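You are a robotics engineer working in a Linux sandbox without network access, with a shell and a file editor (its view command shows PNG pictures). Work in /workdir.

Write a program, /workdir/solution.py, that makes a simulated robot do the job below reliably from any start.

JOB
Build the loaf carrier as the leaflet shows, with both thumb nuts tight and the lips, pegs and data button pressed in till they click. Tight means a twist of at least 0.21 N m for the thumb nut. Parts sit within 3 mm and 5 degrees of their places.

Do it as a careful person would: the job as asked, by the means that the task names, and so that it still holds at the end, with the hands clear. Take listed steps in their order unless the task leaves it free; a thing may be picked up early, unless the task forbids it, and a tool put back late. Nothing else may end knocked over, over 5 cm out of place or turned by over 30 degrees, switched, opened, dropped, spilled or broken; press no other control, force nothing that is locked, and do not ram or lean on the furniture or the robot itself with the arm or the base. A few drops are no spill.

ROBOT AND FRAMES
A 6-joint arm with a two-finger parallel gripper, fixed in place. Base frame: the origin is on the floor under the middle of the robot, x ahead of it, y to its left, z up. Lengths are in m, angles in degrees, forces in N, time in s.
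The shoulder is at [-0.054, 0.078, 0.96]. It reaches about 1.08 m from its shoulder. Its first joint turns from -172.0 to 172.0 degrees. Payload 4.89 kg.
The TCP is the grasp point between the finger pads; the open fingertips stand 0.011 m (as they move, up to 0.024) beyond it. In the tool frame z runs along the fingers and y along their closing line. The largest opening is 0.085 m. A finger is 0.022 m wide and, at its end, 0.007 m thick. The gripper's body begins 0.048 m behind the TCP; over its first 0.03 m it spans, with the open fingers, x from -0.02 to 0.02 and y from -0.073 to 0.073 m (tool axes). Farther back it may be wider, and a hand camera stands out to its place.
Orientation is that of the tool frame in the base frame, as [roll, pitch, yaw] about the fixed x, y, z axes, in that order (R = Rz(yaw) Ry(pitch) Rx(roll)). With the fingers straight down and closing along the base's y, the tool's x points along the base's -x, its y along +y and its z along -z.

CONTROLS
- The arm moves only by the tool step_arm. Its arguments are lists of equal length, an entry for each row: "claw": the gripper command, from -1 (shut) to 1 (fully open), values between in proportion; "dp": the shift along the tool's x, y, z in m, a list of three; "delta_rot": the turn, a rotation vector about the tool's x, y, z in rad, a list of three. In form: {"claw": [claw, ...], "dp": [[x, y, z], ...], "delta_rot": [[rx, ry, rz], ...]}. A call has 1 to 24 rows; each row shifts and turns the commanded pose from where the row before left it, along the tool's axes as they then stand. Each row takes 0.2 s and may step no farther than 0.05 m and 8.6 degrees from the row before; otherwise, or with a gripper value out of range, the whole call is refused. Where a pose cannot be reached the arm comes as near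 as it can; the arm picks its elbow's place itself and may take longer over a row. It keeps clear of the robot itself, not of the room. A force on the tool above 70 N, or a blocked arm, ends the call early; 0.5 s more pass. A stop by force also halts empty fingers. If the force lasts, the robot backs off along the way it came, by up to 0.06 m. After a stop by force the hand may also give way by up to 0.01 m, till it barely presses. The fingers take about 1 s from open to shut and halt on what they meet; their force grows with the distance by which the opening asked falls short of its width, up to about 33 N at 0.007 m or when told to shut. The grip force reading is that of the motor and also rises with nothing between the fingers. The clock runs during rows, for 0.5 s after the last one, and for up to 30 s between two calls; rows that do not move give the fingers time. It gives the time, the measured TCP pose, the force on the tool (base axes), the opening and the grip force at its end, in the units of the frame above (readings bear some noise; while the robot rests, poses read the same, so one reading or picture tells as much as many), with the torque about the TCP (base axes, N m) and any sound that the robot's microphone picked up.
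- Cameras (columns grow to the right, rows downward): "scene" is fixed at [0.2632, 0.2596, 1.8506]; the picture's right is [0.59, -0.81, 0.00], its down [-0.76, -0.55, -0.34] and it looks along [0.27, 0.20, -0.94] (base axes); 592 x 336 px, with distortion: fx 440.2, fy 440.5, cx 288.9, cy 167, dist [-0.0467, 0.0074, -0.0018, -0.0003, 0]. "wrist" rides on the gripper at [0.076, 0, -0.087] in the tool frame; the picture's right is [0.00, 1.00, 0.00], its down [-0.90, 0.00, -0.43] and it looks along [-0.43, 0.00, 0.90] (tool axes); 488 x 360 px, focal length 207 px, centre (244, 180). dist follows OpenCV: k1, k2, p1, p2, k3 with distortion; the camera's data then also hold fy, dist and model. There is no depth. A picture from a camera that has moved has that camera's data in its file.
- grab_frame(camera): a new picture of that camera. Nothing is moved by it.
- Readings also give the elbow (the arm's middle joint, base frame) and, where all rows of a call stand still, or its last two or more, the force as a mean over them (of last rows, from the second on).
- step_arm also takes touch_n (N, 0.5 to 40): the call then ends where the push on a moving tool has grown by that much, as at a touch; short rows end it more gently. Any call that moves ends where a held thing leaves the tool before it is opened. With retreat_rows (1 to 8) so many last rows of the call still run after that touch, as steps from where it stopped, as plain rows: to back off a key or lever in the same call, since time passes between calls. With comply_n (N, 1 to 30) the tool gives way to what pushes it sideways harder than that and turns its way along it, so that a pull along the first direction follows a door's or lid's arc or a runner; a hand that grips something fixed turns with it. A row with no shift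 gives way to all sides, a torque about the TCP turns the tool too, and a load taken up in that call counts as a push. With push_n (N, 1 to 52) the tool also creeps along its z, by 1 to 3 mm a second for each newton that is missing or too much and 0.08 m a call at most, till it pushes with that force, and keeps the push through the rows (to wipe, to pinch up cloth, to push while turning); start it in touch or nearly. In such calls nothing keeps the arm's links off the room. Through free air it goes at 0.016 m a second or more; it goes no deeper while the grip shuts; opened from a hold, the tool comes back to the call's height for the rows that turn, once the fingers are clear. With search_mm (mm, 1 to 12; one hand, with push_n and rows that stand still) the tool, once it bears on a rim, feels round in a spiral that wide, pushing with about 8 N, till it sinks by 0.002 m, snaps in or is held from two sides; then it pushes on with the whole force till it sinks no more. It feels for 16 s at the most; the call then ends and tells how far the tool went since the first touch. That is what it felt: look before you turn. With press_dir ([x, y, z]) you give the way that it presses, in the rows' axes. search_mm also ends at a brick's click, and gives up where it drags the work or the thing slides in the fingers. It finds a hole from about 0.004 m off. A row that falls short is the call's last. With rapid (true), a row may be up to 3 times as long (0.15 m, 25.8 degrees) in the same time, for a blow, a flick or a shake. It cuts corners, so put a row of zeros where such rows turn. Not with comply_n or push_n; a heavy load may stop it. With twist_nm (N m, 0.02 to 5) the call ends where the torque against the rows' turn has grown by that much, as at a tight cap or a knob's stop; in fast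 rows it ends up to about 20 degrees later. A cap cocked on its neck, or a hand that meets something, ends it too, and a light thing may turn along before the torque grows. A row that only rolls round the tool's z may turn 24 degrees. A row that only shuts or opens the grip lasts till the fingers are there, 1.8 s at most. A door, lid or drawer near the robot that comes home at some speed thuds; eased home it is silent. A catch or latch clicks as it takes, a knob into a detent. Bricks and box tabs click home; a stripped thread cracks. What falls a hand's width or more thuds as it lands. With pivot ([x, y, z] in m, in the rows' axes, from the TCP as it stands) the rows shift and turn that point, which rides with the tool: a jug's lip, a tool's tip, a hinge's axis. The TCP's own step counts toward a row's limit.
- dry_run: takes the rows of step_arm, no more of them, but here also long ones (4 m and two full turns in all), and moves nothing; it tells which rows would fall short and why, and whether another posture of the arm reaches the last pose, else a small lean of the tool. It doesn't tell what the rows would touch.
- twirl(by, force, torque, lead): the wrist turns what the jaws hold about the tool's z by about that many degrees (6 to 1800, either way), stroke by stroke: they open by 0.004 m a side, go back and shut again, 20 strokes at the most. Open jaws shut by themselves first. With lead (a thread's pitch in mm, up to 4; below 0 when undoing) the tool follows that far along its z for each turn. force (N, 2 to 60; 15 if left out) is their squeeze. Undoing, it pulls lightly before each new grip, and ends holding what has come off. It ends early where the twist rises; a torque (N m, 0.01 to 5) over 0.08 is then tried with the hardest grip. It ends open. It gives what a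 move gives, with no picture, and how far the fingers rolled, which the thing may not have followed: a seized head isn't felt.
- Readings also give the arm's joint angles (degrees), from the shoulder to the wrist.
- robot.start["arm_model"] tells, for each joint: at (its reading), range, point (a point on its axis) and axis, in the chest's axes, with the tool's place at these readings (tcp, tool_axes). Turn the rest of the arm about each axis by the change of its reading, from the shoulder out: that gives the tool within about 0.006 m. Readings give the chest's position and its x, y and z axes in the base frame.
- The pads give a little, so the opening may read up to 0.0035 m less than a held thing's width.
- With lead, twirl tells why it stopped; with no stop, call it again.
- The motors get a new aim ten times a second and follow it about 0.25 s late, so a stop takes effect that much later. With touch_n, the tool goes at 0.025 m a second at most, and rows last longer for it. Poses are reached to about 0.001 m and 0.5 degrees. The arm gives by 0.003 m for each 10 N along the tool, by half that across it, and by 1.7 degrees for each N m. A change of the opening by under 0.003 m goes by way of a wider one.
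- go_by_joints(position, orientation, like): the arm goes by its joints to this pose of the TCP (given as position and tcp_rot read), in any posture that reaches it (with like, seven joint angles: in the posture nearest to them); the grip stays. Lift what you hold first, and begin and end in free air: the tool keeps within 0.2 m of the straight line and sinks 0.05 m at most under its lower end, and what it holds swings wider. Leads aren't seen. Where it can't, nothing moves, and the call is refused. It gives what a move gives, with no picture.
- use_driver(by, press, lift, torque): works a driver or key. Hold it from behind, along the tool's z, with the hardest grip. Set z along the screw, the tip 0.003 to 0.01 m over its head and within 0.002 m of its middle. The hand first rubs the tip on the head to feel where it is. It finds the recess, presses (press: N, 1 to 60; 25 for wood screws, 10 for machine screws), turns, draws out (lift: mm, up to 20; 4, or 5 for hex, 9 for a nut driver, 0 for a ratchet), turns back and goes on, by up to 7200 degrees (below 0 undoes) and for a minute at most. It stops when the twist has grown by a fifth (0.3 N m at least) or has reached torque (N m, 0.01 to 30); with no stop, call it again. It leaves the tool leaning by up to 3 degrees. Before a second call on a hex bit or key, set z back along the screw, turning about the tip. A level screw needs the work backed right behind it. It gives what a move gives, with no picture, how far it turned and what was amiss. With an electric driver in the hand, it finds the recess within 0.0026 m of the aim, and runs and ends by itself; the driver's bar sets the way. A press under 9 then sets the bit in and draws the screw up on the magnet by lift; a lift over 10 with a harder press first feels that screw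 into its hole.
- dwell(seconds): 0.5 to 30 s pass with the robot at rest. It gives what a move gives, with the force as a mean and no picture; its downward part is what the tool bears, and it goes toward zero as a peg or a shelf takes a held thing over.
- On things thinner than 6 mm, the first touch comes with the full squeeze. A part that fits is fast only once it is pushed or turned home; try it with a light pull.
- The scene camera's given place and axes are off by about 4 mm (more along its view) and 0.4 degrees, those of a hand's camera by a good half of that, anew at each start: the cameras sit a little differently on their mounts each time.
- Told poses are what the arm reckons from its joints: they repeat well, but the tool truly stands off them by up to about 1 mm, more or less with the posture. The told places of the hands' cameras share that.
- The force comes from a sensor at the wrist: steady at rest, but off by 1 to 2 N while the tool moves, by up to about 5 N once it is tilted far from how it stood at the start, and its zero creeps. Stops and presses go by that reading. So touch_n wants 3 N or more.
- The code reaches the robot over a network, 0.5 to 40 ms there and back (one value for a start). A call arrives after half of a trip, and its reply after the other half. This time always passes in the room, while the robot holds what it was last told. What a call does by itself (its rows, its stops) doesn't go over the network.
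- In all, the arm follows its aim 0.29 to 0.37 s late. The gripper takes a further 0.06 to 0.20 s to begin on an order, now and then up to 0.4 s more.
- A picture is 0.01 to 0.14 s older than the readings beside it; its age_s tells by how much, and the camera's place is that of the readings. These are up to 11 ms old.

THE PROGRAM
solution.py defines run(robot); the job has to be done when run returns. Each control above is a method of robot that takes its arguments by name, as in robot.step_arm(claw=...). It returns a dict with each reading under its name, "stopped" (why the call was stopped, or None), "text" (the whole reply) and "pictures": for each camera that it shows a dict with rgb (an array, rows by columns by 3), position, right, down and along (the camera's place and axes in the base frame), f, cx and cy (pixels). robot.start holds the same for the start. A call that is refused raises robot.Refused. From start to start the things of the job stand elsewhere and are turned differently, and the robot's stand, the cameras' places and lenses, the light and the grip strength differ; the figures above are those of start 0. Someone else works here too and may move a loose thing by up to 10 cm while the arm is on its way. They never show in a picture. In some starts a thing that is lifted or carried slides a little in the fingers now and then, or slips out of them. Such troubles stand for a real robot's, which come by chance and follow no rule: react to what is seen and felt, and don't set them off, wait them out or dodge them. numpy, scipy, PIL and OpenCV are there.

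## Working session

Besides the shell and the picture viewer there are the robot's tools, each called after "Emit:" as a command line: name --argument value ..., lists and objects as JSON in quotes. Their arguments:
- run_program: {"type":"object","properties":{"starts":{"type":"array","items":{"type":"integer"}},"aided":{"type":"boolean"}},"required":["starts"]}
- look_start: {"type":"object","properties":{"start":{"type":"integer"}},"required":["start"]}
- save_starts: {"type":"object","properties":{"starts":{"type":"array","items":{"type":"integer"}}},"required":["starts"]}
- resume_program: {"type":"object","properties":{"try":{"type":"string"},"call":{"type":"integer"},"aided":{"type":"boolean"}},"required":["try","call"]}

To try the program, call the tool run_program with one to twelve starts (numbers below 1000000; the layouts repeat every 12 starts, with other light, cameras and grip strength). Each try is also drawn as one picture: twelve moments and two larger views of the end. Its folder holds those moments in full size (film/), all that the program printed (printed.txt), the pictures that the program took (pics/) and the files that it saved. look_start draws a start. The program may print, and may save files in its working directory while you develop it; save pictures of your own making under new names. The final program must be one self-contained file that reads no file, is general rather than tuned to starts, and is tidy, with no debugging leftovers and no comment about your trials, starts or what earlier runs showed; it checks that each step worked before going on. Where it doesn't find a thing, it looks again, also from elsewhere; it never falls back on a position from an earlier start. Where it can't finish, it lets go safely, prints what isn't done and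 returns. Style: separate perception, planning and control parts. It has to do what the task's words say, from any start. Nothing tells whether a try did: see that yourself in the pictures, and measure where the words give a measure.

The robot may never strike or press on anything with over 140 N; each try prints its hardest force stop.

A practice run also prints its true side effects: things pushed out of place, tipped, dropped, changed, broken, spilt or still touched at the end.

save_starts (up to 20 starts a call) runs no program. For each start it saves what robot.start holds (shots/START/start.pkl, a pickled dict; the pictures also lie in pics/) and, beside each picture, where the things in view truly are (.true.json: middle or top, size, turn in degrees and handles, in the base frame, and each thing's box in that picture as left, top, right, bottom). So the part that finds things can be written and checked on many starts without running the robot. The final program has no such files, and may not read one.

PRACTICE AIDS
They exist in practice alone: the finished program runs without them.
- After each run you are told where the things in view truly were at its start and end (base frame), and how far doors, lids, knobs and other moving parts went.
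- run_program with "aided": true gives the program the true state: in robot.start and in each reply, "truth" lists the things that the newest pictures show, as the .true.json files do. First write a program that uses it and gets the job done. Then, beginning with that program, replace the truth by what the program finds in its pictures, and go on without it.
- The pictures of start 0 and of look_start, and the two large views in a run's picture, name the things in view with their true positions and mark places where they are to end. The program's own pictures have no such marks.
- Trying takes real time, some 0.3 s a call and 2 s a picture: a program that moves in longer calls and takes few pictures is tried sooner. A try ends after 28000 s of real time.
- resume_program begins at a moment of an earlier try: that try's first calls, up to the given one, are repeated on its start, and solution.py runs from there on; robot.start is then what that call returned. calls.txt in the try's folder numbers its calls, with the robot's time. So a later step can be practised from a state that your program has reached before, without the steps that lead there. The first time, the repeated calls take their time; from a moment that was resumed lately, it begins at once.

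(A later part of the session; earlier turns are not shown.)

```bash
cd /workdir; cat lg.sh seg.sh; ./seg.sh 032_start221 296 392 200
```

```text
#!/bin/sh
f=runs/$1/log.txt; [ -f $f ] || f=runs/$1/printed.txt
grep -E "^(==|Setback|Stopping|Not |The loaf|END|Trace|[A-Za-z]*Error| SEARCH)|slid=True|thud|pop|crack|out of reach" $f | grep -v LOCATE | sed -E 's/ \[ *-?0\. +-?0\. +/ [/; s/TRUE-believed/TB/; s/  +/ /g' | cut -c1-${2:-130}
#!/bin/sh
f=runs/$1/log.txt; [ -f $f ] || f=runs/$1/printed.txt
awk -v a=$2 -v b=$3 '/^  #[0-9]+ /{n=substr($1,2)+0} n>=a && n<=b' $f | grep -v -e " pic$" -e "^ was " | sed -E 's/stopped in row //; s/TRUE-believed/TB/; s/touch_n/tn/; s/step_/s/; s/, / /g; s/  +/ /g' | cut -c1-${4:-170}
 #296 t551 s11 tn=7 [667.7 607.8 866.3] [-179.9 0.7 -100.4] F[-0.6 -0.6 1.0] T[0.05 -0.15 0.01] w12.0 11: touch 
 left 0.5
 #297 t552 s1 [667.7 607.8 866.4] [-179.9 0.7 -100.4] F[-0.8 0.0 0.7] T[-0.01 -0.13 0.0] w19.6 
 #298 t554 s6 [667. 608.1 910.7] [-179.9 0.7 -100.4] F[-0.3 0.5 0.9] T[-0.06 -0.04 -0.03] w19.6 
 floor 0.73 floor [633.6 444.7 756.7] [ 0. -0. 4.5] m0.00 TB [ 0.4 -0.7 -0.2] yaw -86.0 tilt 0
 height -1.8 rod [666.9 607.9 756.7] [ 0. -0. 4.5] m0.71 TB [ 1.1 -0.8 0.3] yaw 3.0 tilt 0
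== t554 #299 CARRY rod [675.1 138.7 756. ] [ 0. -0. -0.1] m0.67 -> floor cost 0.1 lean 0 open 28
 #300 t559 s19 [673.4 138.7 909. ] [-179.9 0.2 179.9] F[-0.8 0.5 0.9] T[-0.08 -0.13 0.01] w27.6 
 track rod [674.7 138.6 756. ] [ 0. -0. -0.1] m0.63 TB [ 0.3 -0.6 0. ] yaw -90.0 tilt 0
 #302 t560 s2 [673.2 138.7 898.2] [-179.9 0.2 179.9] F[-0.9 0.8 1.5] T[-0.11 -0.14 0.0] w27.6 
 #303 t562 s7 tn=8 [673.7 139. 864.2] [-179.9 0.2 179.9] F[-0.5 0.3 1.7] T[-0.03 -0.1 -0.01] w27.6 
 #304 t563 s1 [673.6 139. 864.2] [-179.9 0.3 179.9] F[-0.5 0.2 1.5] T[0.01 -0.08 -0.01] w12.0 
 #305 t565 s6 [673.7 138.8 881.7] [-179.9 0.3 179.9] F[-0.2 1.3 0.6] T[-0.2 -0.06 -0.01] w12.0 
 hand slid=False rod(hand) [ -1.3 0. 108. ] [-180. -0.1 180. ] m0.56 TB [-0.1 -0.6 -0.5] yaw -90.0 tilt 0
 #307 t570 s19 [689.8 289.9 895.2] [179.9 0.5 124.3] F[-0.6 0.4 1.2] T[-0.05 -0.1 0.0] w12.0 
 hand slid=False rod(hand) [ -1.3 0. 108. ] [180. -0.1 180. ] m0.46 TB [ 0.2 -0.2 -0.1] yaw -146.0 tilt 0
 floor 0.74 floor [633.5 444.1 756.7] [ 0. -0. 4.3] m0.00 TB [ 0.5 -0.1 -0.2] yaw -86.0 tilt 0
 #309 t572 s4 tn=7 [689.2 289.6 880.5] [179.9 0.5 124.3] F[-0.6 0.3 0.8] T[-0.04 -0.1 -0.01] w12.0 
 #310 t573 s2 [689.2 289.6 880.4] [179.9 0.5 124.3] F[-0.6 0.5 0.6] T[-0.04 -0.1 -0.01] w12.0 
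 #311 t574 s2 [690.4 289.3 880. ] [179.9 -0.2 124.3] F[-0.7 1.2 1.5] T[-0.18 -0.12 -0.01] w12.0 
 lined [ 0.1 -0. 0.7] 0.33
 #312 t577 s11 tn=7 [690.9 289.3 865.1] [179.8 -0.2 124.3] F[-0.3 1.2 1.2] T[-0.13 -0.14 0.0] w12.0 11: touch 
 left 0.4
 #313 t578 s1 [690.8 289.3 865.1] [179.8 -0.2 124.3] F[-0.5 1.1 1.0] T[-0.15 -0.07 0.0] w19.6 
 #314 t580 s6 [690.4 289.5 909.9] [179.8 -0.2 124.3] F[-0.6 -0.2 1.1] T[0.02 -0.1 0.0] w19.6 
 floor 0.71 floor [633.7 444. 756.7] [ 0. -0. 4.2] m0.00 TB [ 0.3 0. -0.2] yaw -86.0 tilt 0
 height -1.8 rod [691.4 287.8 756.7] [ 0. -0. 4.2] m0.48 TB [-0.4 0.2 0.3] yaw -146.0 tilt 0
== t580 #315 INSPECT_CARRIER
== t580 #315 LOCATE_FLOOR
 #316 t584 s13 [699.4 449.7 991.5] [-179.5 -5.9 -176.0] F[-0.8 0.4 0.8] T[-0.06 -0.17 -0.02] w85.2 
 #318 t587 s9 [628.3 323.2 943.7] [-180.0 19.0 -175.7] F[0.4 0.2 0.8] T[0.0 0.07 -0.02] w85.2 
 #320 t590 s11 [611.3 563.1 942.9] [-179.9 18.8 -175.7] F[0.1 -0.9 -0.3] T[0.16 -0.03 0.03] w85.2 
 floor 0.73 floor [633.6 444.4 756.7] [ 0. -0. 4.3] m0.00 TB [ 0.4 -0.4 -0.2] yaw -86.0 tilt 0 (2.9s)
 height -1.2 rod [672.2 543.6 756.7] [ 0. -0. 4.3] m0.64 TB [ 0.8 -0.6 0.3] yaw -42.0 tilt 0
 height -1.8 rod [677.1 479.8 756.7] [ 0. -0. 4.3] m0.64 TB [-0.1 -0.8 0.3] yaw -46.0 tilt 0
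 height -1.8 rod [681.9 416. 756.7] [ 0. -0. 4.3] m0.59 TB [ 0.1 -1. 0.3] yaw -71.0 tilt 0
 height 0.0 rod [686.7 352.1 756.7] [ 0. -0. 4.3] m0.63 TB [ 0.3 -0.1 0.3] yaw -56.0 tilt 0
 height 0.6 rod [667.4 607.4 756.7] [ 0. -0. 4.3] m0.61 TB [ 0.6 -0.4 0.3] yaw 3.0 tilt 0
 height -1.8 rod [691.6 288.3 756.7] [ 0. -0. 4.3] m0.63 TB [-0.6 -0.3 0.3] yaw -146.0 tilt 0
 height 0.0 divider [634.5 380.3 756.7] [ 0. -0. 4.3] m0.75 TB [-0.5 -1.3 -0.2] yaw -86.0 tilt 0
 height 0.0 end plate [648.4 249. 756.7] [ 0. -0. 4.3] m0.80 TB [-0.4 -1. 0.3] yaw -86.0 tilt 0
 height -0.6 end plate [618.8 639.8 756.7] [ 0. -0. 4.3] m0.80 TB [ 0.2 -0.8 0.3] yaw -86.0 tilt 0
 height 0.6 lip [586.4 312.5 756.7] [ 0. -0. 4.3] m0.88 TB [-0.4 -0.5 0.3] yaw 94.0 tilt 0
 height 1.8 lip [567.1 567.7 756.7] [ 0. -0. 4.3] m0.83 TB [-0.1 -0.7 0.3] yaw -86.0 tilt 0
 height 0.6 lip [576.8 440.1 756.7] [ 0. -0. 4.3] m0.73 TB [ 0.2 -0.1 0.3] yaw -86.0 tilt 0
 height -0.6 divider [624.8 507.9 756.7] [ 0. -0. 4.3] m0.76 TB [ 0.2 -0.9 -0.2] yaw 94.0 tilt 0
== t590 #321 CARRY rail [454.5 425.6 751.9] [0. 0. 0.1] m0.92 -> floor cost 0.2 lean 0 open 56
 #322 t597 s15 [454. 425.2 814.6] [-179.8 -0.3 -90.2] F[-0.5 0.7 0.6] T[-0.09 -0.09 -0.01] w56.4 
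 track rail [454.7 425.7 751.9] [ -0. -0. -180.] m0.94 TB [ 0.3 -0.7 0.1] yaw -90.0 tilt 0
 #324 t598 s2 [454.3 425.9 803.9] [-179.8 -0.3 -90.2] F[-0.6 0.6 1.1] T[-0.08 -0.09 0.0] w56.4 
 #325 t600 s7 tn=8 [455.1 425.8 769.7] [-179.8 -0.3 -90.2] F[-1.1 0.4 1.2] T[-0.04 -0.15 0.01] w56.4 
 #326 t603 s1 [455.1 425.7 769.7] [-179.8 -0.3 -90.2] F[-0.8 0.4 1.8] T[0.09 -0.17 -0.03] w40.0 
 #327 t605 s6 [454.6 425.3 787.1] [-179.8 -0.4 -90.2] F[-0.6 0.4 -2.8] T[-0.05 -0.09 -0.01] w40.0 
 hand slid=False rail(hand) [-0.1 0. 17.7] [179.7 -0. 89.8] m0.79 TB [ 0.7 -0.6 -0.3] yaw -90.0 tilt 0
 #329 t607 s15 [605.1 439.5 959.1] [179.8 -0.5 -87.3] F[0.1 0.2 -0.3] T[-0.06 0.01 -0.01] w0.0 9: the held thing left the tool; the commanded pose is now the measured one 
Setback: a part has slipped in the fingers.
 #330 t609 s3 [601.6 439.9 957.8] [179.9 -0.5 -87.4] F[-0.6 0.8 1.3] T[-0.1 -0.09 0.0] w0.0 
== t609 #330 REVIEW [605. 440. 959.]
== t609 #330 LOCATE_FLOOR
 #331 t612 s13 [699.7 449.4 992. ] [180.0 -6.1 -175.7] F[-0.8 0.8 1.4] T[-0.11 -0.14 0.0] w85.2 
 #333 t615 s9 [628.6 324. 944. ] [179.9 18.9 -175.9] F[0.3 0.5 0.2] T[-0.06 0.04 -0.02] w85.2 
 #335 t618 s11 [610.1 563.4 943.8] [179.9 18.8 -175.9] F[0.3 0.0 1.1] T[0.01 0.09 -0.02] w85.2 
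 floor 0.72 floor [633.3 444.4 756.7] [ 0. -0. 4.3] m0.00 TB [ 0.7 -0.4 -0.2] yaw -86.0 tilt 0 (3.1s)
 #337 t624 s9 [670.8 432.6 981.9] [-179.8 -6.0 173.9] F[-0.9 1.3 0.5] T[-0.19 -0.13 0.0] w85.2 
 #339 t628 s14 [589.6 427.7 882.5] [-179.9 41.8 -141.2] F[0.2 0.4 0.0] T[-0.03 -0.01 -0.01] w85.2 
 #341 t631 s12 [620.9 472.9 922.1] [179.9 6.2 -116.1] F[-0.7 0.4 1.3] T[-0.09 -0.11 0.0] w85.2 
 #343 t636 s17 [588.7 451.6 890.5] [-179.9 19.2 -36.1] F[-1.3 0.5 1.5] T[-0.12 -0.25 -0.01] w85.2 
 height 1.2 lip [576.5 440.1 756.7] [ 0. -0. 4.3] m0.79 TB [ 0.5 -0.1 0.3] yaw -86.0 tilt 0
 reconsidered True lip [576.5 440.1 756.7] [ 0. -0. 4.3] m0.79 TB [ 0.5 -0.1 0.3] yaw -86.0 tilt 0
 height None rail [679.2 447.8 872.8] [ 0. -0. 4.3] m0.07 TB [-209.2 -21.8 -120.8] yaw -87.0 tilt 0
 found rail [468. 458.8 752.1] [0. 0. 3.4] m0.71 (4.3s)
 #345 t646 s24 [517.7 413.6 958.8] [178.9 -6.4 145.1] F[-0.9 1.0 0.6] T[-0.16 -0.13 0.0] w85.2 
 #346 t647 s4 [513.2 410.6 962. ] [179.8 -6.0 133.2] F[-0.9 0.9 1.1] T[-0.14 -0.14 0.0] w85.2 
 #348 t651 s12 [448.3 459.2 862.9] [179.9 41.9 178.1] F[1.5 -0.3 -0.5] T[0.09 0.1 0.02] w85.2 
 #350 t653 s8 [509.4 476.4 863.3] [179.8 5.9 -156.6] F[-0.2 0.7 0.5] T[-0.11 -0.02 0.01] w85.2 
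 #352 t657 s13 [462.9 477.9 870.9] [-180.0 18.9 -76.8] F[-1.2 1.4 0.5] T[-0.22 -0.18 -0.02] w85.2 
 track rail [467.9 458.8 752.1] [ 0. -0. 3.2] m0.74 TB [ 2.1 -32.8 -0.1] yaw -87.0 tilt 0
 reconsidered True rail [467.9 458.8 752.1] [ 0. -0. 3.2] m0.74 TB [ 2.1 -32.8 -0.1] yaw -87.0 tilt 0
== t657 #353 CARRY rail [467.9 458.8 752.1] [ 0. -0. 3.2] m0.74 -> floor cost 0.9 lean 7 open 56
 #354 t659 s6 [467.3 466.1 815.4] [-179.8 -7.0 -86.7] F[-0.8 1.0 1.6] T[-0.12 -0.11 0.02] w56.4 
 track rail [468. 458.8 752.1] [ -0. 0. -176.7] m0.89 TB [ 2. -32.8 -0.1] yaw -87.0 tilt 0
 #356 t660 s2 [467. 465.2 804.8] [-179.8 -6.9 -86.7] F[-0.9 0.8 2.2] T[-0.08 -0.14 0.02] w56.4 
 #357 t662 s7 tn=8 [467.9 460.3 770.1] [-179.9 -6.9 -86.7] F[-0.7 1.0 1.1] T[-0.13 -0.11 0.02] w56.4 
 #358 t664 s1 [467.9 460.2 770.1] [-179.8 -6.9 -86.7] F[0.1 0.7 1.0] T[0.01 -0.11 0.05] w40.0 
 #359 t666 s6 [467.8 461. 787.7] [-180.0 -7.0 -86.7] F[0.2 0.9 -2.5] T[-0.02 0.03 0.0] w40.0 
 hand slid=False rail(hand) [-0.1 0. 17.9] [173.1 0. 90. ] m0.62 TB [ 2.7 -32.1 0.2] yaw -87.0 tilt 0
 #361 t670 s15 [678.8 450.1 935.4] [180.0 -6.7 -85.6] F[-1.1 0.8 -1.7] T[0.03 -0.14 0.01] w40.0 
 hand slid=False rail(hand) [-0. 0. 18.] [173.1 0. 90. ] m0.48 TB [ 3.2 -32.3 -0.3] yaw -86.0 tilt 0
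 floor 0.84 floor [633.2 444.4 756.7] [ 0. -0. 4.3] m0.00 TB [ 0.8 -0.4 -0.2] yaw -86.0 tilt 0
 #363 t672 s4 tn=7 [679.2 449.4 923.1] [-179.8 -5.4 -85.6] F[-1.1 0.2 -2.2] T[0.1 -0.15 0.01] w40.0 
 #364 t673 s2 [679.1 449.3 922.9] [-179.8 -5.4 -85.6] F[-1.1 0.8 -2.2] T[0.01 -0.15 0.01] w40.0 
 #365 t674 s2 [679.2 449.4 922.8] [180.0 -5.7 -85.6] F[-1.2 1.1 -2.7] T[-0.04 -0.18 0.02] w40.0 
 lined [-0.2 0. 0.3] 0.10
 #366 t675 s1 [679. 449.8 919.5] [-180.0 -5.9 -85.6] F[-0.3 1.4 -1.8] T[-0.2 -0.04 0.01] w40.0 
 #367 t676 s1 [678.6 449.4 918.1] [180.0 -6.2 -85.5] F[-0.8 1.6 -1.2] T[-0.33 -0.15 0.05] w40.0 
 #368 t676 s1 [678.8 449.6 916.4] [180.0 -6.2 -85.6] F[-0.1 1.8 -1.5] T[-0.35 -0.04 0.03] w40.0 
 #369 t677 s1 [678.7 449.4 914.3] [180.0 -6.2 -85.6] F[-0.2 1.0 -2.1] T[-0.23 -0.04 0.03] w40.0 
 #370 t678 s1 [678.9 449.5 912.7] [180.0 -6.2 -85.6] F[-0.3 0.4 -2.4] T[-0.06 -0.06 0.02] w40.0 
 #371 t679 s1 [678.8 449.5 911.4] [-180.0 -6.6 -85.6] F[-0.3 0.8 -2.1] T[-0.13 -0.05 0.01] w40.0 
 #372 t680 s1 [678.9 449.4 910.8] [-180.0 -6.8 -85.6] F[-0.9 -0.1 -1.3] T[-0.05 -0.14 0.03] w40.0 
 #373 t681 s1 [678.8 449.8 909.9] [180.0 -7.0 -85.6] F[-0.4 0.8 -0.8] T[-0.17 -0.07 0.01] w40.0 
 #374 t682 s13 tn=8 [678.9 449.6 908.3] [-179.9 -7.0 -85.6] F[-0.7 1.0 -1.9] T[-0.12 -0.1 0.02] w40.0 5: touch 
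 left 17.7
 #375 t684 s13 tn=14 [679.1 449.7 908.3] [-179.9 -7.0 -85.6] F[-0.4 1.0 -1.1] T[-0.11 -0.08 0.06] w40.0 6: touch 
 left 17.7
 SEARCH-MM
 #376 t693 s2 push_n=3 search_mm=4 [680.5 446.4 902.3] [179.5 -6.5 -86.1] F[-0.5 1.2 -1.2] T[-0.22 -0.07 0.01] w40.0 2: it sank and bears again or is held from two sides; the commanded pose is now the
 #377 t694 s9 tn=8 [680.8 446.4 902.2] [179.5 -6.5 -86.1] F[-0.5 1.0 -0.9] T[-0.19 -0.07 0.0] w40.0 5: touch 
 left 11.6
 #378 t696 s10 tn=14 [681. 446.6 902.2] [179.5 -6.5 -86.1] F[-0.3 1.3 0.0] T[-0.24 -0.04 0.0] w40.0 6: touch 
 left 11.6
 SEARCH-MM
 #379 t713 s2 push_n=3 search_mm=4 [684. 450.1 903.2] [179.3 -6.3 -86.7] F[-1.1 0.5 2.0] T[-0.02 -0.06 -0.1] w40.0 
 #380 t714 s10 tn=8 [683.9 450.1 903.2] [179.3 -6.3 -86.7] F[-0.8 0.5 -0.1] T[-0.04 -0.02 -0.14] w40.0 5: touch 
 left 12.6
 #381 t716 s11 tn=14 [684.4 450. 903.1] [179.5 -6.3 -86.9] F[-0.7 0.4 -0.5] T[-0.03 -0.08 0.0] w40.0 6: touch 
 left 12.5
 #382 t718 s5 [684. 449. 934.8] [179.5 -6.2 -86.5] F[-0.6 -1.6 -2.6] T[-0.02 -0.05 -0.04] w40.0 
Setback: the rail does not go in.
 #383 t719 s3 [684. 449. 934.9] [179.5 -6.2 -86.5] F[-0.5 -1.4 -2.7] T[-0.05 -0.04 -0.06] w40.0 
== t719 #383 REVIEW [679. 448. 873.]
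== t719 #383 LOCATE_FLOOR
 #384 t721 s17 [688.8 450. 984.4] [-179.5 -4.6 -115.4] F[0.0 1.2 0.9] T[-0.16 -0.02 0.03] w0.0 8: the held thing left the tool; the commanded pose is now the measured one 
Setback: a part has slipped in the fingers.
 #385 t723 s3 [688.7 450.1 984.5] [-179.5 -4.6 -114.9] F[-0.5 0.9 1.1] T[-0.13 -0.07 0.0] w0.0 
== t723 #385 REVIEW [689. 450. 984.]
== t723 #385 LOCATE_FLOOR
 #386 t726 s10 [699.8 448.8 992. ] [179.9 -6.0 -175.3] F[0.1 0.7 0.6] T[-0.11 0.0 0.01] w85.2 
 #388 t728 s9 [629.5 322.8 944. ] [180.0 19.2 -175.1] F[-0.1 1.2 0.6] T[-0.16 0.01 -0.07] w85.2 
 #390 t731 s11 [609.2 562. 943.4] [-179.9 19.0 -175.2] F[0.0 0.0 0.4] T[0.01 0.0 0.0] w85.2 
 floor 0.67 floor [630.4 443.4 756.8] [ 0. -0. 3.4] m0.00 TB [ 0.6 -0.4 -0.3] yaw -87.0 tilt 0 (3.0s)
 #392 t737 s11 [743.4 412.2 981.1] [180.0 -5.6 146.3] F[-1.0 1.1 1.5] T[-0.17 -0.16 0.02] w85.2 
```

```bash
cd /workdir; ./seg.sh 032_start217 215 245 200
```

```text
 hand slid=False divider(hand) [-0.6 -0. 67.4] [ 180. 0.2 -180. ] m0.77 TB [-0.6 -0.1 0.7] yaw -79.0 tilt 0
 floor 0.70 floor [715.2 377.9 756.4] [ 0. -0. 11.2] m0.00 TB [-0.2 0.1 0.1] yaw -79.0 tilt 0
 #216 t427 s4 tn=7 [723.6 314.8 839. ] [179.9 -0.2 -168.7] F[0.6 -0.6 -1.1] T[0.1 0.09 0.05] w9.9 
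 #217 t428 s2 [723.5 314.8 839.2] [179.9 -0.2 -168.7] F[0.5 -0.7 -1.2] T[0.12 0.09 0.03] w9.9 
 #218 t429 s2 [723.5 314.8 839.1] [179.9 -0.2 -168.7] F[0.6 -0.5 -1.1] T[0.08 0.1 0.03] w9.9 
 lined [-0.3 -0.5 0.7] 0.14
 #219 t432 s11 tn=7 [723.4 314. 823.5] [179.9 -0.1 -168.7] F[0.2 -0.5 0.0] T[0.09 -0.01 0.01] w9.9 11: touch 
 left -0.3
 #220 t433 s1 [723.4 314. 823.4] [179.9 -0.1 -168.7] F[0.2 -0.4 -0.1] T[0.06 0.05 0.01] w17.9 
 #221 t435 s6 [723.1 314. 868.4] [179.9 -0.1 -168.7] F[0.1 -0.7 -0.9] T[0.11 0.04 0.0] w17.9 
 floor 0.76 floor [715.1 377.8 756.4] [ 0. -0. 11.1] m0.00 TB [-0.1 0.2 0.1] yaw -79.0 tilt 0
 height -0.6 divider [723.6 314.2 756.4] [ 0. -0. 11.1] m0.75 TB [-0.6 0.8 0.1] yaw -79.0 tilt 0
== t435 #222 CARRY divider [589.7 760.2 756. ] [0. 0. 0.7] m0.73 -> floor cost 0.6 lean 15 open 26
 #223 t441 s24 [568.6 751.6 992.2] [179.9 -15.0 0.5] F[0.9 -0.6 -0.5] T[0.09 0.11 0.05] w25.8 
 #224 t443 s7 [575.4 761.1 866.2] [180.0 -15.0 0.5] F[0.5 -1.0 -0.5] T[0.15 0.06 0.06] w25.8 
 track divider [589.4 761. 756. ] [ -0. -0. 179.8] m0.68 TB [ 0.6 -1. -0.5] yaw -90.0 tilt 0
 #226 t444 s2 [578.5 761.7 855.9] [-180.0 -15.0 -0.5] F[0.4 -0.5 0.0] T[0.06 0.06 0.06] w25.8 
 #227 t446 s7 tn=8 [586.9 761.8 822.7] [179.9 -15.0 -0.4] F[0.3 -0.6 0.2] T[0.08 0.04 0.06] w25.8 
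 #228 t447 s1 [586.9 761.7 822.7] [179.9 -15.0 -0.5] F[0.4 -1.0 0.1] T[0.1 0.06 0.04] w9.9 
 #229 t449 s6 [587.2 761.3 840.3] [179.9 -15.0 -0.4] F[0.5 -0.7 -1.6] T[0.11 0.06 0.03] w9.9 
 hand slid=False divider(hand) [-14.8 0.1 66.1] [-180. 15. -179.9] m0.69 TB [ 1.1 -0.3 1. ] yaw -91.0 tilt 0
 #231 t452 s24 [622.8 659.4 945.2] [-177.2 -7.0 -52.9] F[1.1 -2.3 -0.2] T[0.3 0.11 0.02] w0.0 11: the held thing left the tool; the commanded pose is now the measured one heard=thud
Setback: a part has slipped in the fingers.
 #232 t453 s3 [621.1 660.5 944.9] [-177.1 -7.0 -52.6] F[0.0 -0.5 0.2] T[0.1 0.01 0.03] w0.0 
== t453 #232 REVIEW [623. 659. 945.]
 #233 t458 s22 [644.2 651.9 990.9] [-179.9 5.8 159.3] F[-0.1 -0.6 -0.7] T[0.11 0.0 0.01] w85.1 
 #235 t462 s11 [605.2 651.6 883.1] [180.0 41.9 -155.7] F[0.9 -0.6 -0.4] T[0.09 0.05 0.11] w85.1 
 #237 t465 s10 [652.2 693.7 882.7] [179.7 5.9 -130.9] F[0.5 -0.3 -0.7] T[0.07 0.07 0.05] w85.1 
 #239 t468 s13 [610.6 674.5 890.5] [179.8 19.1 -50.9] F[0.8 -0.7 -1.3] T[0.18 0.15 0.01] w85.1 
 track rail [554.4 376.1 752. ] [0. 0. 0.] m0.90 TB [ 0.6 -1.1 -0. ] yaw -90.0 tilt 0
 reconsidered True rail [554.4 376.1 752. ] [0. 0. 0.] m0.90 TB [ 0.6 -1.1 -0. ] yaw -90.0 tilt 0
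 track end plate [759.4 679.8 743.8] [ 0. -0. -0.1] m0.81 TB [0.6 0.2 0.2] yaw -90.0 tilt 0
 reconsidered True end plate [759.4 679.8 743.8] [ 0. -0. -0.1] m0.81 TB [0.6 0.2 0.2] yaw -90.0 tilt 0
 height None divider [591.2 680.1 756. ] [ 0. -0. 0.] m0.00 TB [ 131.8 -365.1 0.5] yaw -79.0 tilt 0
 height None divider [591.2 760.1 756. ] [ 0. -0. 0.] m0.00 TB [ 131.8 -445.1 0.5] yaw -79.0 tilt 0
 height None divider [698.8 439.8 756.5] [ 0. -0. 11.1] m0.00 TB [ 24.2 -124.8 0. ] yaw -79.0 tilt 0
 found (4.7s)
== t468 #240 SEARCH
 #241 t477 s14 [511.6 769.3 991.7] [179.8 8.7 -139.3] F[0.3 -0.6 -0.6] T[0.12 0.03 0.03] w85.1 
 #243 t480 s13 [595.7 497.9 912. ] [-180.0 -6.0 -169.0] F[0.2 -0.3 -0.5] T[0.05 0.06 0.02] w85.1 
 #245 t483 s11 [804.4 496.6 971.3] [-179.8 8.5 -169.3] F[0.7 -0.6 -0.3] T[0.11 0.1 0.05] w85.1 
```

```bash
cd /workdir; cat src/40_find.py | sed -n 175,575p
```

```text
        largest = labels == np.bincount(labels[green]).argmax()
        return cv2.convexHull(self.place(np.argwhere(largest)).astype(np.float32))

    def peaks(self, colours, inside, around, yaws):
        """Spots where a pattern of points has the colours inside and lacks them around;
        best first, as (score, point, yaw)."""
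        share = self.share(colours)
        reach = int(np.linalg.norm(around, axis=1).max() / self.cell) + 2
        best, best_yaw = np.zeros(self.size, np.float32), np.zeros(self.size)
        for yaw in yaws:
            kernel = np.zeros((2 * reach + 1,) * 2, np.float32)
            for points, weight in ((inside, 1.0), (around, -0.8)):
                index = np.round(points @ turn(Z, yaw)[:2, :2].T / self.cell).astype(int) + reach
                np.add.at(kernel, tuple(index.T), weight / len(points))
            score = cv2.filter2D(share, -1, kernel, borderType=cv2.BORDER_CONSTANT)
            best_yaw[score > best] = yaw
            best = np.maximum(best, score)
        top = np.argwhere((best == ndimage.maximum_filter(best, int(0.024 / self.cell) | 1)) & (best > 0.1))
        return sorted(((best[tuple(i)], self.place(i), best_yaw[tuple(i)]) for i in top),
                      key=lambda peak: -peak[0])


@lru_cache(maxsize=None)
def footprint(kind, up):
    """Points inside and around what a resting part covers, and the yaws worth trying."""
    if kind == 'leaflet':
        points = grid((0.04, 0.004), (0.24, 0.004))
        on = (points[:, 0] > 0.015) & (np.abs(points[:, 1]) < 0.2)
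        return points[on], points[points[:, 0] < -0.003], np.arange(-180, 180, 4)
    T = resting(kind, up, (0, 0))
    skin = apply(T, SHAPES[kind].skin)[:, :2]
    half = np.abs(skin).max(axis=0)
    points = grid((half[0] + 0.012, 0.002), (half[1] + 0.012, 0.002))
    far = np.maximum(cKDTree(skin).query(points)[0], 0)
    step = np.clip(0.3 / half.max(), 2, 15)
    return (points[far < 0.0036], points[(far > 0.005) & (far < 0.012)],
            [0] if is_upright_round(kind, up) else np.arange(-90, 90, step))


def within(outline, point):
    """How far a point lies inside an outline."""
    return cv2.pointPolygonTest(outline, (float(point[0]), float(point[1])), True)


def nearest_views(views, point, count):
    """The views that show a point from nearest by."""
    def shows(view):
        pixel, depth = view.project(point)
        return view.inside(pixel, depth, 10) and not view.hand_mask()[int(pixel[1]), int(pixel[0])]
    return sorted(filter(shows, views), key=lambda v: np.linalg.norm(v.eye - point))[:count]


def slid(reach, step, rise=0.0, spin=0.0, tilt=0.0):
    """Offsets for a sweep; the angles go in steps of a third of their reach."""
    return grid((reach, step), (reach, step), (rise, step), (tilt, tilt / 2), (tilt, tilt / 2),
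                (spin, spin / 3))


def directions(count):
    """Directions spread evenly over the sphere."""
    z = 1 - (2 * np.arange(count) + 1) / count
    a = np.arange(count) * np.pi * (3 - np.sqrt(5))
    return np.stack([np.sqrt(1 - z * z) * np.cos(a), np.sqrt(1 - z * z) * np.sin(a), z], 1)


STAY = np.eye(4)[None]
POOR_MATCH, GOOD_MATCH, FINE_MATCH, SURE_MATCH = 0.3, 0.5, 0.6, 0.85


class Finder:
    """Finds things in a set of views."""

    def __init__(self, palette, views, known):
        self.palette, self.views, self.known, self._left = palette, views, known, {}

    def left(self, view):
        key = (id(view), len(self.known))
        if key not in self._left:
            self._left[key] = Leftovers(self.palette, view, self.known)
        return self._left[key]

    def overview(self, low, high, cell):
        return Overview(self.views, [self.left(v).colours for v in self.views], LOW, low, high, cell)

    def fixture(self, kind, shape, overview, bench):
        """The pose of a large thing that lies flat on the bench; None if it is not seen."""
        colours = COLOURS[kind] + {'rod rack': [DARK], 'plate rack': [DARK, BLUE, LIGHT]}.get(kind, [])
        peaks = [p for p in overview.peaks(colours, *footprint(kind, (0, 0, 1)))
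                 if within(bench, p[1]) > 0.02]
        level = BENCH_Z + {'leaflet': 0, 'rail': REST_HEIGHT}.get(kind, PLATE)
        reach = 0.04 if kind == 'leaflet' else 0.009
        found = []
        for score, point, yaw in peaks[:6 if kind == 'leaflet' else 3]:
            for flip in (0,) if kind in ('rail', 'leaflet') else (0, 180):
                thing = Thing(kind, pose((*point, level), turn(Z, yaw + flip)), shape)
                sweep(thing, self.views, self.known, motions(slid(reach, reach / 4, spin=3), thing.middle))
                fit({thing: on_bench(thing, rise=0.0005)}, self.views, self.known, (4, 2.5, 1.5))
                found.append((score * sweep(thing, self.views, self.known, STAY), thing.T))
        match, T = max(found, key=lambda f: f[0], default=(0, None))
        return pose((*T[:2, 3], level), turn(Z, heading(T[:3, 0]))) if match > 0.15 else None

    def parts(self, kind, count, bench):
        """Loose parts of a kind, the best matches first; it looks no further than for `count`."""
        found = [] if kind == 'rod' else self._by_colour(kind, count, bench)
        if sum(t.match > GOOD_MATCH for t in found) < count:
            found = distinct(found + self._by_edges(kind, lambda point: within(bench, point) > 0.012))
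        return [t for t in found if t.match > GOOD_MATCH or within(bench, t.middle) > 0.015]

    def part_at(self, kind, point):
        """The part of a kind that lies at about a point of the bench, or None."""
        found = [] if kind == 'rod' else distinct([self._identify(kind, point)])
        if not any(t.match > FINE_MATCH for t in found):
            found = distinct(found + self._by_edges(kind, lambda p: np.linalg.norm(p[:2] - point) < 0.08))
        return next(iter(found), None)

    def _by_colour(self, kind, count, bench):
        overview = self.overview(bench.min(axis=0)[0] - 0.03, bench.max(axis=0)[0] + 0.03, 0.003)
        peaks = []
        for up, rank in RESTS[kind]:
            if up.sum() > 0:
                peaks += [(score - 0.15 * rank, point) for score, point, _ in
                          overview.peaks(COLOURS[kind], *footprint(kind, tuple(up)))]
        spots, found = [], []
        for _, point in sorted(peaks, key=lambda peak: -peak[0]):
            if within(bench, point) > -0.003 and all(np.linalg.norm(point - s) > 0.02 for s in spots):
                spots.append(point)
        tries = count + 4
        for point in spots:
            if not tries or sum(t.match > GOOD_MATCH for t in found) >= count:
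                break
            if all(t.solids().distance([(*point, t.middle[2])])[0] > 0.004 for t in found):
                tries -= 1
                found = distinct(found + [self._identify(kind, point)])
        return found

    def _bars(self, wanted, radius):
        """The bars at wanted points that several views agree on, as pairs of ends; the best first.
        With no radius they are the edges of something."""
        bars = []
        for view in self.views:
            for line in self.left(view).lines:
                point = view.on_level(line.mean(axis=0), LOW)
                ends = self.left(view).bars_along(line, radius) if wanted(point) else ()
                if len(ends):
                    views = {view, *nearest_views(self.views, point, 5)}
                    support = sum(self.left(v).support(ends, radius) for v in views) / max(len(views), 3)
                    bars.append((support.max(), ends[support.argmax()]))
        return [ends for support, ends in sorted(bars, key=lambda bar: -bar[0])
                if support > (0.25 if radius else 0.45)]

    def _by_edges(self, kind, wanted):
        """Straight-sided parts at wanted points, however they lean and whatever they lie on."""
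        found, tried = [], []
        if kind in STUBBY or kind == 'rail':
            return found
        for a, b in self._bars(wanted, ROD_RADIUS * (kind == 'rod')):
            is_new = kind == 'rod' or all(
                np.linalg.norm(np.cross([a - c, b - c], unit(d - c)), axis=1).max() > 0.004 for c, d in tried)
            explained = any(t.solids().distance([a, b]).max() < 0.0035 for t in found
                            if t and (kind == 'rod' or t.match > FINE_MATCH))
            if is_new and not explained and len(tried) < 8:
                tried.append((a, b))
                found.append(self._rod_through(a, b) if kind == 'rod' else self._part_along(kind, a, b))
        return found

    def _part_along(self, kind, a, b):
        """The part that has one of its edges along a line and the others on stray lines too."""
        views = nearest_views(self.views, (a + b) / 2, 5)
        others, shape = self._around((a + b)[:2] / 2, views), SHAPES[kind]
        poses, corners = poses_along(shape, a, b), np.unique(np.reshape(shape.lines, (-1, 3)), axis=0)
        poses = poses[(corners @ poses[:, 2, :3].T + poses[:, 2, 3]).min(axis=0) > BENCH_Z - 0.006]
        if not len(poses) or not views:
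            return None
        counts = [np.linalg.norm(d - c) // 0.02 + 1 for c, d in shape.lines]
        points = np.array([c + s * (d - c) for (c, d), count in zip(shape.lines, counts)
                           for s in (np.arange(count) + 0.5) / count])
        points = points @ poses[:, :3, :3].transpose(0, 2, 1) + poses[:, None, :3, 3]
        merit = sum(self.left(v).on_lines(points, 3.0).mean(axis=1) for v in views)
        options = []
        for T in poses[np.argsort(-merit)[:300]]:
            thing = Thing(kind, T)
            differs = all(np.abs(t.solids().distance(apply(T, corners))).max() > 0.008 for t in options)
            if len(options) < 6 and differs and overlap(thing, others) < 0.008:
                options.append(thing)
        for thing in options:
            fit({thing: freedom(0.005, 6, pivot=shape.middle)}, views, others, (4, 3, 2, 1.5))
            self.rate(thing, views, others)
        return max(options, key=lambda t: t.match, default=None)

    def _rod_through(self, a, b):
        """The rod that a piece belongs to: lying on a level near by, sloping as the piece does,
        or leaning in a hole."""
        middle, level_axis = (a + b) / 2, unit((b - a) * (1, 1, 0))
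        views = nearest_views(self.views, middle, 5)
        others = self._around(middle[:2], views)
        starts = [(middle, unit(b - a), False)]
        starts += [((*middle[:2], level + ROD_RADIUS), level_axis, True) for level in
                   levels(middle[:2], others, 0.05) if abs(level + ROD_RADIUS - middle[2]) < 0.016]
        options = []
        for centre, axis, lies in starts:
            rod = Thing('rod', pose(centre - axis * RAIL_Z / 2, pointing(axis)))
            for reach in (0.05, 0.016):
                if lies:
                    offsets = grid((0.007, 0.0007), *[(0, 1)] * 4, (6, 0.75))
                    offsets[:, :3] = offsets[:, :1] * np.cross(Z, axis)
                    sweep(rod, views, others, motions(offsets, rod.middle))
                slide_lengthwise(rod, views, others, reach)
                prior = on_bench(rod, 0.003, 4) if lies else freedom(0.003, 4, pivot=rod.shape.middle)
                fit({rod: prior}, views, others, (2, 1.5, 1.2))
                rod.T = pose(rod.p, pointing(rod.T[:3, 2]))
            self.rate(rod, views, others)
            options.append((rod.match + 0.08 * lies, rod))
        for hole in rod_holes(others):
            axis = unit(middle - hole)
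            if axis[2] > 0.8 and abs(axis @ unit(b - a)) > 0.97 and np.linalg.norm(middle - hole) < RAIL_Z:
                rod = Thing('rod', pose(hole, pointing(axis)))
                sweep(rod, views, others, motions(grid(*[(0, 1)] * 3, (5, 0.5), (5, 0.5), (0, 1)), hole))
                fit({rod: freedom(0.001, 3)}, views, others, (2, 1.5, 1.2))
                self.rate(rod, views, others)
                options.append((rod.match + 0.08, rod))
        return max(options, key=lambda option: option[0])[1]

    def _identify(self, kind, point):
        """Works out how a part lies that is seen near a point of the bench."""
        views = nearest_views(self.views, np.r_[point, LOW], 5)
        if not views:
            return None
        colours = [self.left(v).colours for v in views]
        others = self._around(point, views)
        options, length = [], np.ptp(SHAPES[kind].skin, axis=0).max()
        ups = [up for up, _ in RESTS[kind] if kind != 'lip' or up.sum() > 0]
        for level, up in itertools.product(levels(point, others, max(length / 2, 0.012)), ups):
            low, high = SHAPES[kind].extent(rotation_between(up, Z))
            reach = (high - low).max() / 2 + 0.04
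            local = Overview(views, colours, level + 0.7 * (high - low)[2], point - reach,
                             point + reach, 0.002)
            peaks = [p for p in local.peaks(COLOURS[kind], *footprint(kind, tuple(up)))
                     if np.linalg.norm(p[1] - point) < max(0.025, length / 2)]
            for (_, centre, yaw), flip in itertools.product(peaks[:1], flips(kind, up)):
                thing = Thing(kind, resting(kind, up, centre, yaw + flip, level))
                spin = 0 if is_upright_round(kind, up) else min(24, 0.25 / reach ** 1.5 / 2)
                merit = sweep(thing, views, others, motions(slid(0.0075, 0.0015, spin=spin), thing.middle))
                options.append((merit if kind in STUBBY else slide_lengthwise(thing, views, others), thing))
        options = [t for _, t in sorted(options, key=lambda o: -o[0])[:4]]
        for thing in options:
            fit({thing: on_bench(thing, 0.003, 5, 0.0005)}, views, others, (2, 1.5, 1.2))
            self.rate(thing, views, others)
        options.sort(key=lambda t: -t.match)
        if options and POOR_MATCH / 2 < options[0].match < (SURE_MATCH if kind in STUBBY else FINE_MATCH):
            leaning = self._leaning(options[:1 if kind in STUBBY else 2], views, others)
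            if leaning.match > options[0].match + 0.08:
                return leaning
        return next(iter(options), None)

    def _leaning(self, guesses, views, others):
        """The best match among the poses in which a part leans on something."""
        kind, options = guesses[0].kind, []
        for guess in guesses:
            along = long_axis(guess)
            turns = ([pointing(d) for d in directions(90)] if kind in STUBBY else
                     [turn(np.cross(along, Z) + 1e-6 * X, a) @ turn(along, b) @ guess.T[:3, :3]
                      for a in range(-30, 31, 5) for b in range(-30, 31, 15)])
            moves = motions(slid(0.005, 0.0025, rise=0.005 if kind in STUBBY else 0.02), guess.middle)
            for R in turns:
                thing = Thing(kind, pose(guess.middle - R @ guess.shape.middle, R))
                options.append((sweep(thing, views[:3], others, moves), thing))
        options = [t for _, t in sorted(options, key=lambda o: -o[0])[:6]]
        for thing in options:
            for reach, angle in ((0.003, 10), (0.001, 4)):
                slide_lengthwise(thing, views, others, 4 * reach)
                sweep(thing, views, others, motions(slid(reach, reach / 2, reach), thing.middle))
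                sweep(thing, views, others, motions(grid(*[(0, 1)] * 3, *[(angle, angle / 2)] * 3),
                                                    thing.middle))
            fit({thing: freedom(0.003, 6, pivot=thing.shape.middle)}, views, others, (2, 1.5, 1.2))
            if kind in ROUND:
                thing.T = pose(thing.p, pointing(thing.T[:3, 2]))
            self.rate(thing, views, others)
        return max(options, key=lambda t: t.match)

    def _around(self, point, views):
        """The known things that are near a point or may hide it."""
        target = np.r_[point, LOW]
        rays = np.vstack([np.linspace(target, v.eye, 12) for v in views])
        return [t for t in self.known if t.solids().distance(rays).min() < 0.07]

    def rate(self, thing, views, others):
        """Sets a thing's `match`: how well its edges, its colours and the room it needs agree."""
        room = np.clip(1.3 - overlap(thing, others) / 0.006, 0.3, 1)
        balance = 1.0 if is_borne(thing, others) else 0.7
        thing.match = room * balance * self.palette.likeness(thing, views, others)


def poses_along(shape, a, b):
    """The poses of a shape in which one of its edges runs through two points."""
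    poses, rolls = [], np.array([pose(R=turn(Z, roll)) for roll in range(0, 360, 4)])
    for c, d in shape.lines + [edge[::-1] for edge in shape.lines]:
        spare = np.linalg.norm(d - c) - np.linalg.norm(b - a)
        poses += [pose(a, pointing(b - a)) @ rolls @ inverse(pose(c + slide * unit(d - c), pointing(d - c)))
                  for slide in np.arange(min(spare, 0) / 2, spare + 0.004, 0.004)]
    return np.reshape(poses, (-1, 4, 4))


def topped(thing, up):
    """A lip looks the same upside down; of its two poses, the one with its top toward `up`."""
    return thing.T @ TURNED_OVER if thing.kind == 'lip' and thing.T[:3, 2] @ up < 0 else thing.T


def long_axis(thing):
    return thing.T[:3, np.argmax(np.ptp(thing.shape.skin, axis=0))]


def slide_lengthwise(thing, views, others, reach=0.02):
    """Shifts a long part along itself to where its ends fit best; returns the match."""
    slides = np.arange(-reach, reach, 0.001)[:, None] * np.r_[long_axis(thing), 0, 0, 0]
    return sweep(thing, views, others, motions(slides, thing.middle))


def gaps_round(thing, others):
    """The points of a thing's skin, and how far each is from the bench and from other things.
    A rod's tips may be in holes, and a plate's edge in a slot."""
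    solids = Solids.join([BENCH] + [t.solids() for t in others if t is not thing])
    skin = thing.shape.skin
    skin = apply(thing.T, skin[(thing.kind != 'rod') | (np.abs(2 * skin[:, 2] - RAIL_Z) < RAIL_Z)])
    gaps = solids.near(thing.middle, 0.25).distance(skin)
    if thing.kind in ('divider', 'end plate'):
        slots = Solids.join(slot_solids(t.kind, t.T, 0.013) for t in others)
        gaps[(gaps < 0) & (slots.distance(skin) < 0)] = 0
    return skin, gaps


def overlap(thing, others):
    """How deep a thing would stand in the bench or in other things."""
    return max(0.0, -gaps_round(thing, others)[1].min())


def rod_holes(things):
    return [apply(t.T, p) for t in things for p in ROD_HOLES.get(t.kind, ())]


def is_borne(thing, others):
    """Tells whether a thing would stay: it touches others all round below its middle, or is
    a rod with one end in a hole."""
    if thing.kind == 'rod' and any(np.linalg.norm(apply(thing.T, end * Z) - hole) < 0.007
                                   for end in (0, RAIL_Z) for hole in rod_holes(others)):
        return True
    skin, gaps = gaps_round(thing, others)
    touching = skin[gaps < 0.004, :2].astype(np.float32)
    return len(touching) > 0 and within(cv2.convexHull(touching), thing.middle) > -0.008


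def distinct(candidates):
    """The candidates that match well enough, the best first, without those that clash with better ones."""
    kept = []
    for thing in sorted(filter(None, candidates), key=lambda t: -t.match):
        if thing.match > POOR_MATCH and overlap(thing, kept) < 0.003:
            kept.append(thing)
    return kept


def levels(point, others, reach):
    """The heights of the surfaces near a point that a part could rest on."""
    heights = [BENCH_Z]
    for thing in others:
        if thing.kind == 'rest' and np.linalg.norm(point - thing.p[:2]) < 0.08:
            heights.append(thing.p[2])
        if thing.kind in ('floor', 'rail', 'rod rack', 'plate rack', 'lip'):
            top = apply(thing.T, thing.shape.solids.subset([0]).skin(1.0))[:, 2].max()
            near = thing.solids().distance([(*point, top - 0.002)])[0]
            if near < reach and all(abs(top - h) > 0.002 for h in heights):
                heights.append(top)
            if near < -0.0019 and thing.kind != 'lip' and inside_rim(thing, point) > 0.02:
                heights = [top]
    return heights


def inside_rim(thing, point):
    """How far a point lies inside the outline of a flat thing."""
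    local = apply(inverse(thing.T), (*point, thing.p[2]))
    return (thing.shape.solids.halves[0, :2] - np.abs(local[:2])).min()


def is_upright_round(kind, up):
    return kind in ROUND and abs(up[2]) > 0.9


def flips(kind, up):
    """The turns that leave a part's footprint about the same, but not the part."""
    return (0, 180) if kind == 'end plate' or (kind == 'divider' and up[1]) else (0,)


@lru_cache(maxsize=None)
def stocked(kind):
    """The shape of a rack together with the parts that stand in it."""
    shape = Shape().add(SHAPES[kind], np.eye(4))
    for part, slot in STOCK.get(kind, ()):
        shape.add(SHAPES[part], pose(slot))
    return shape
```

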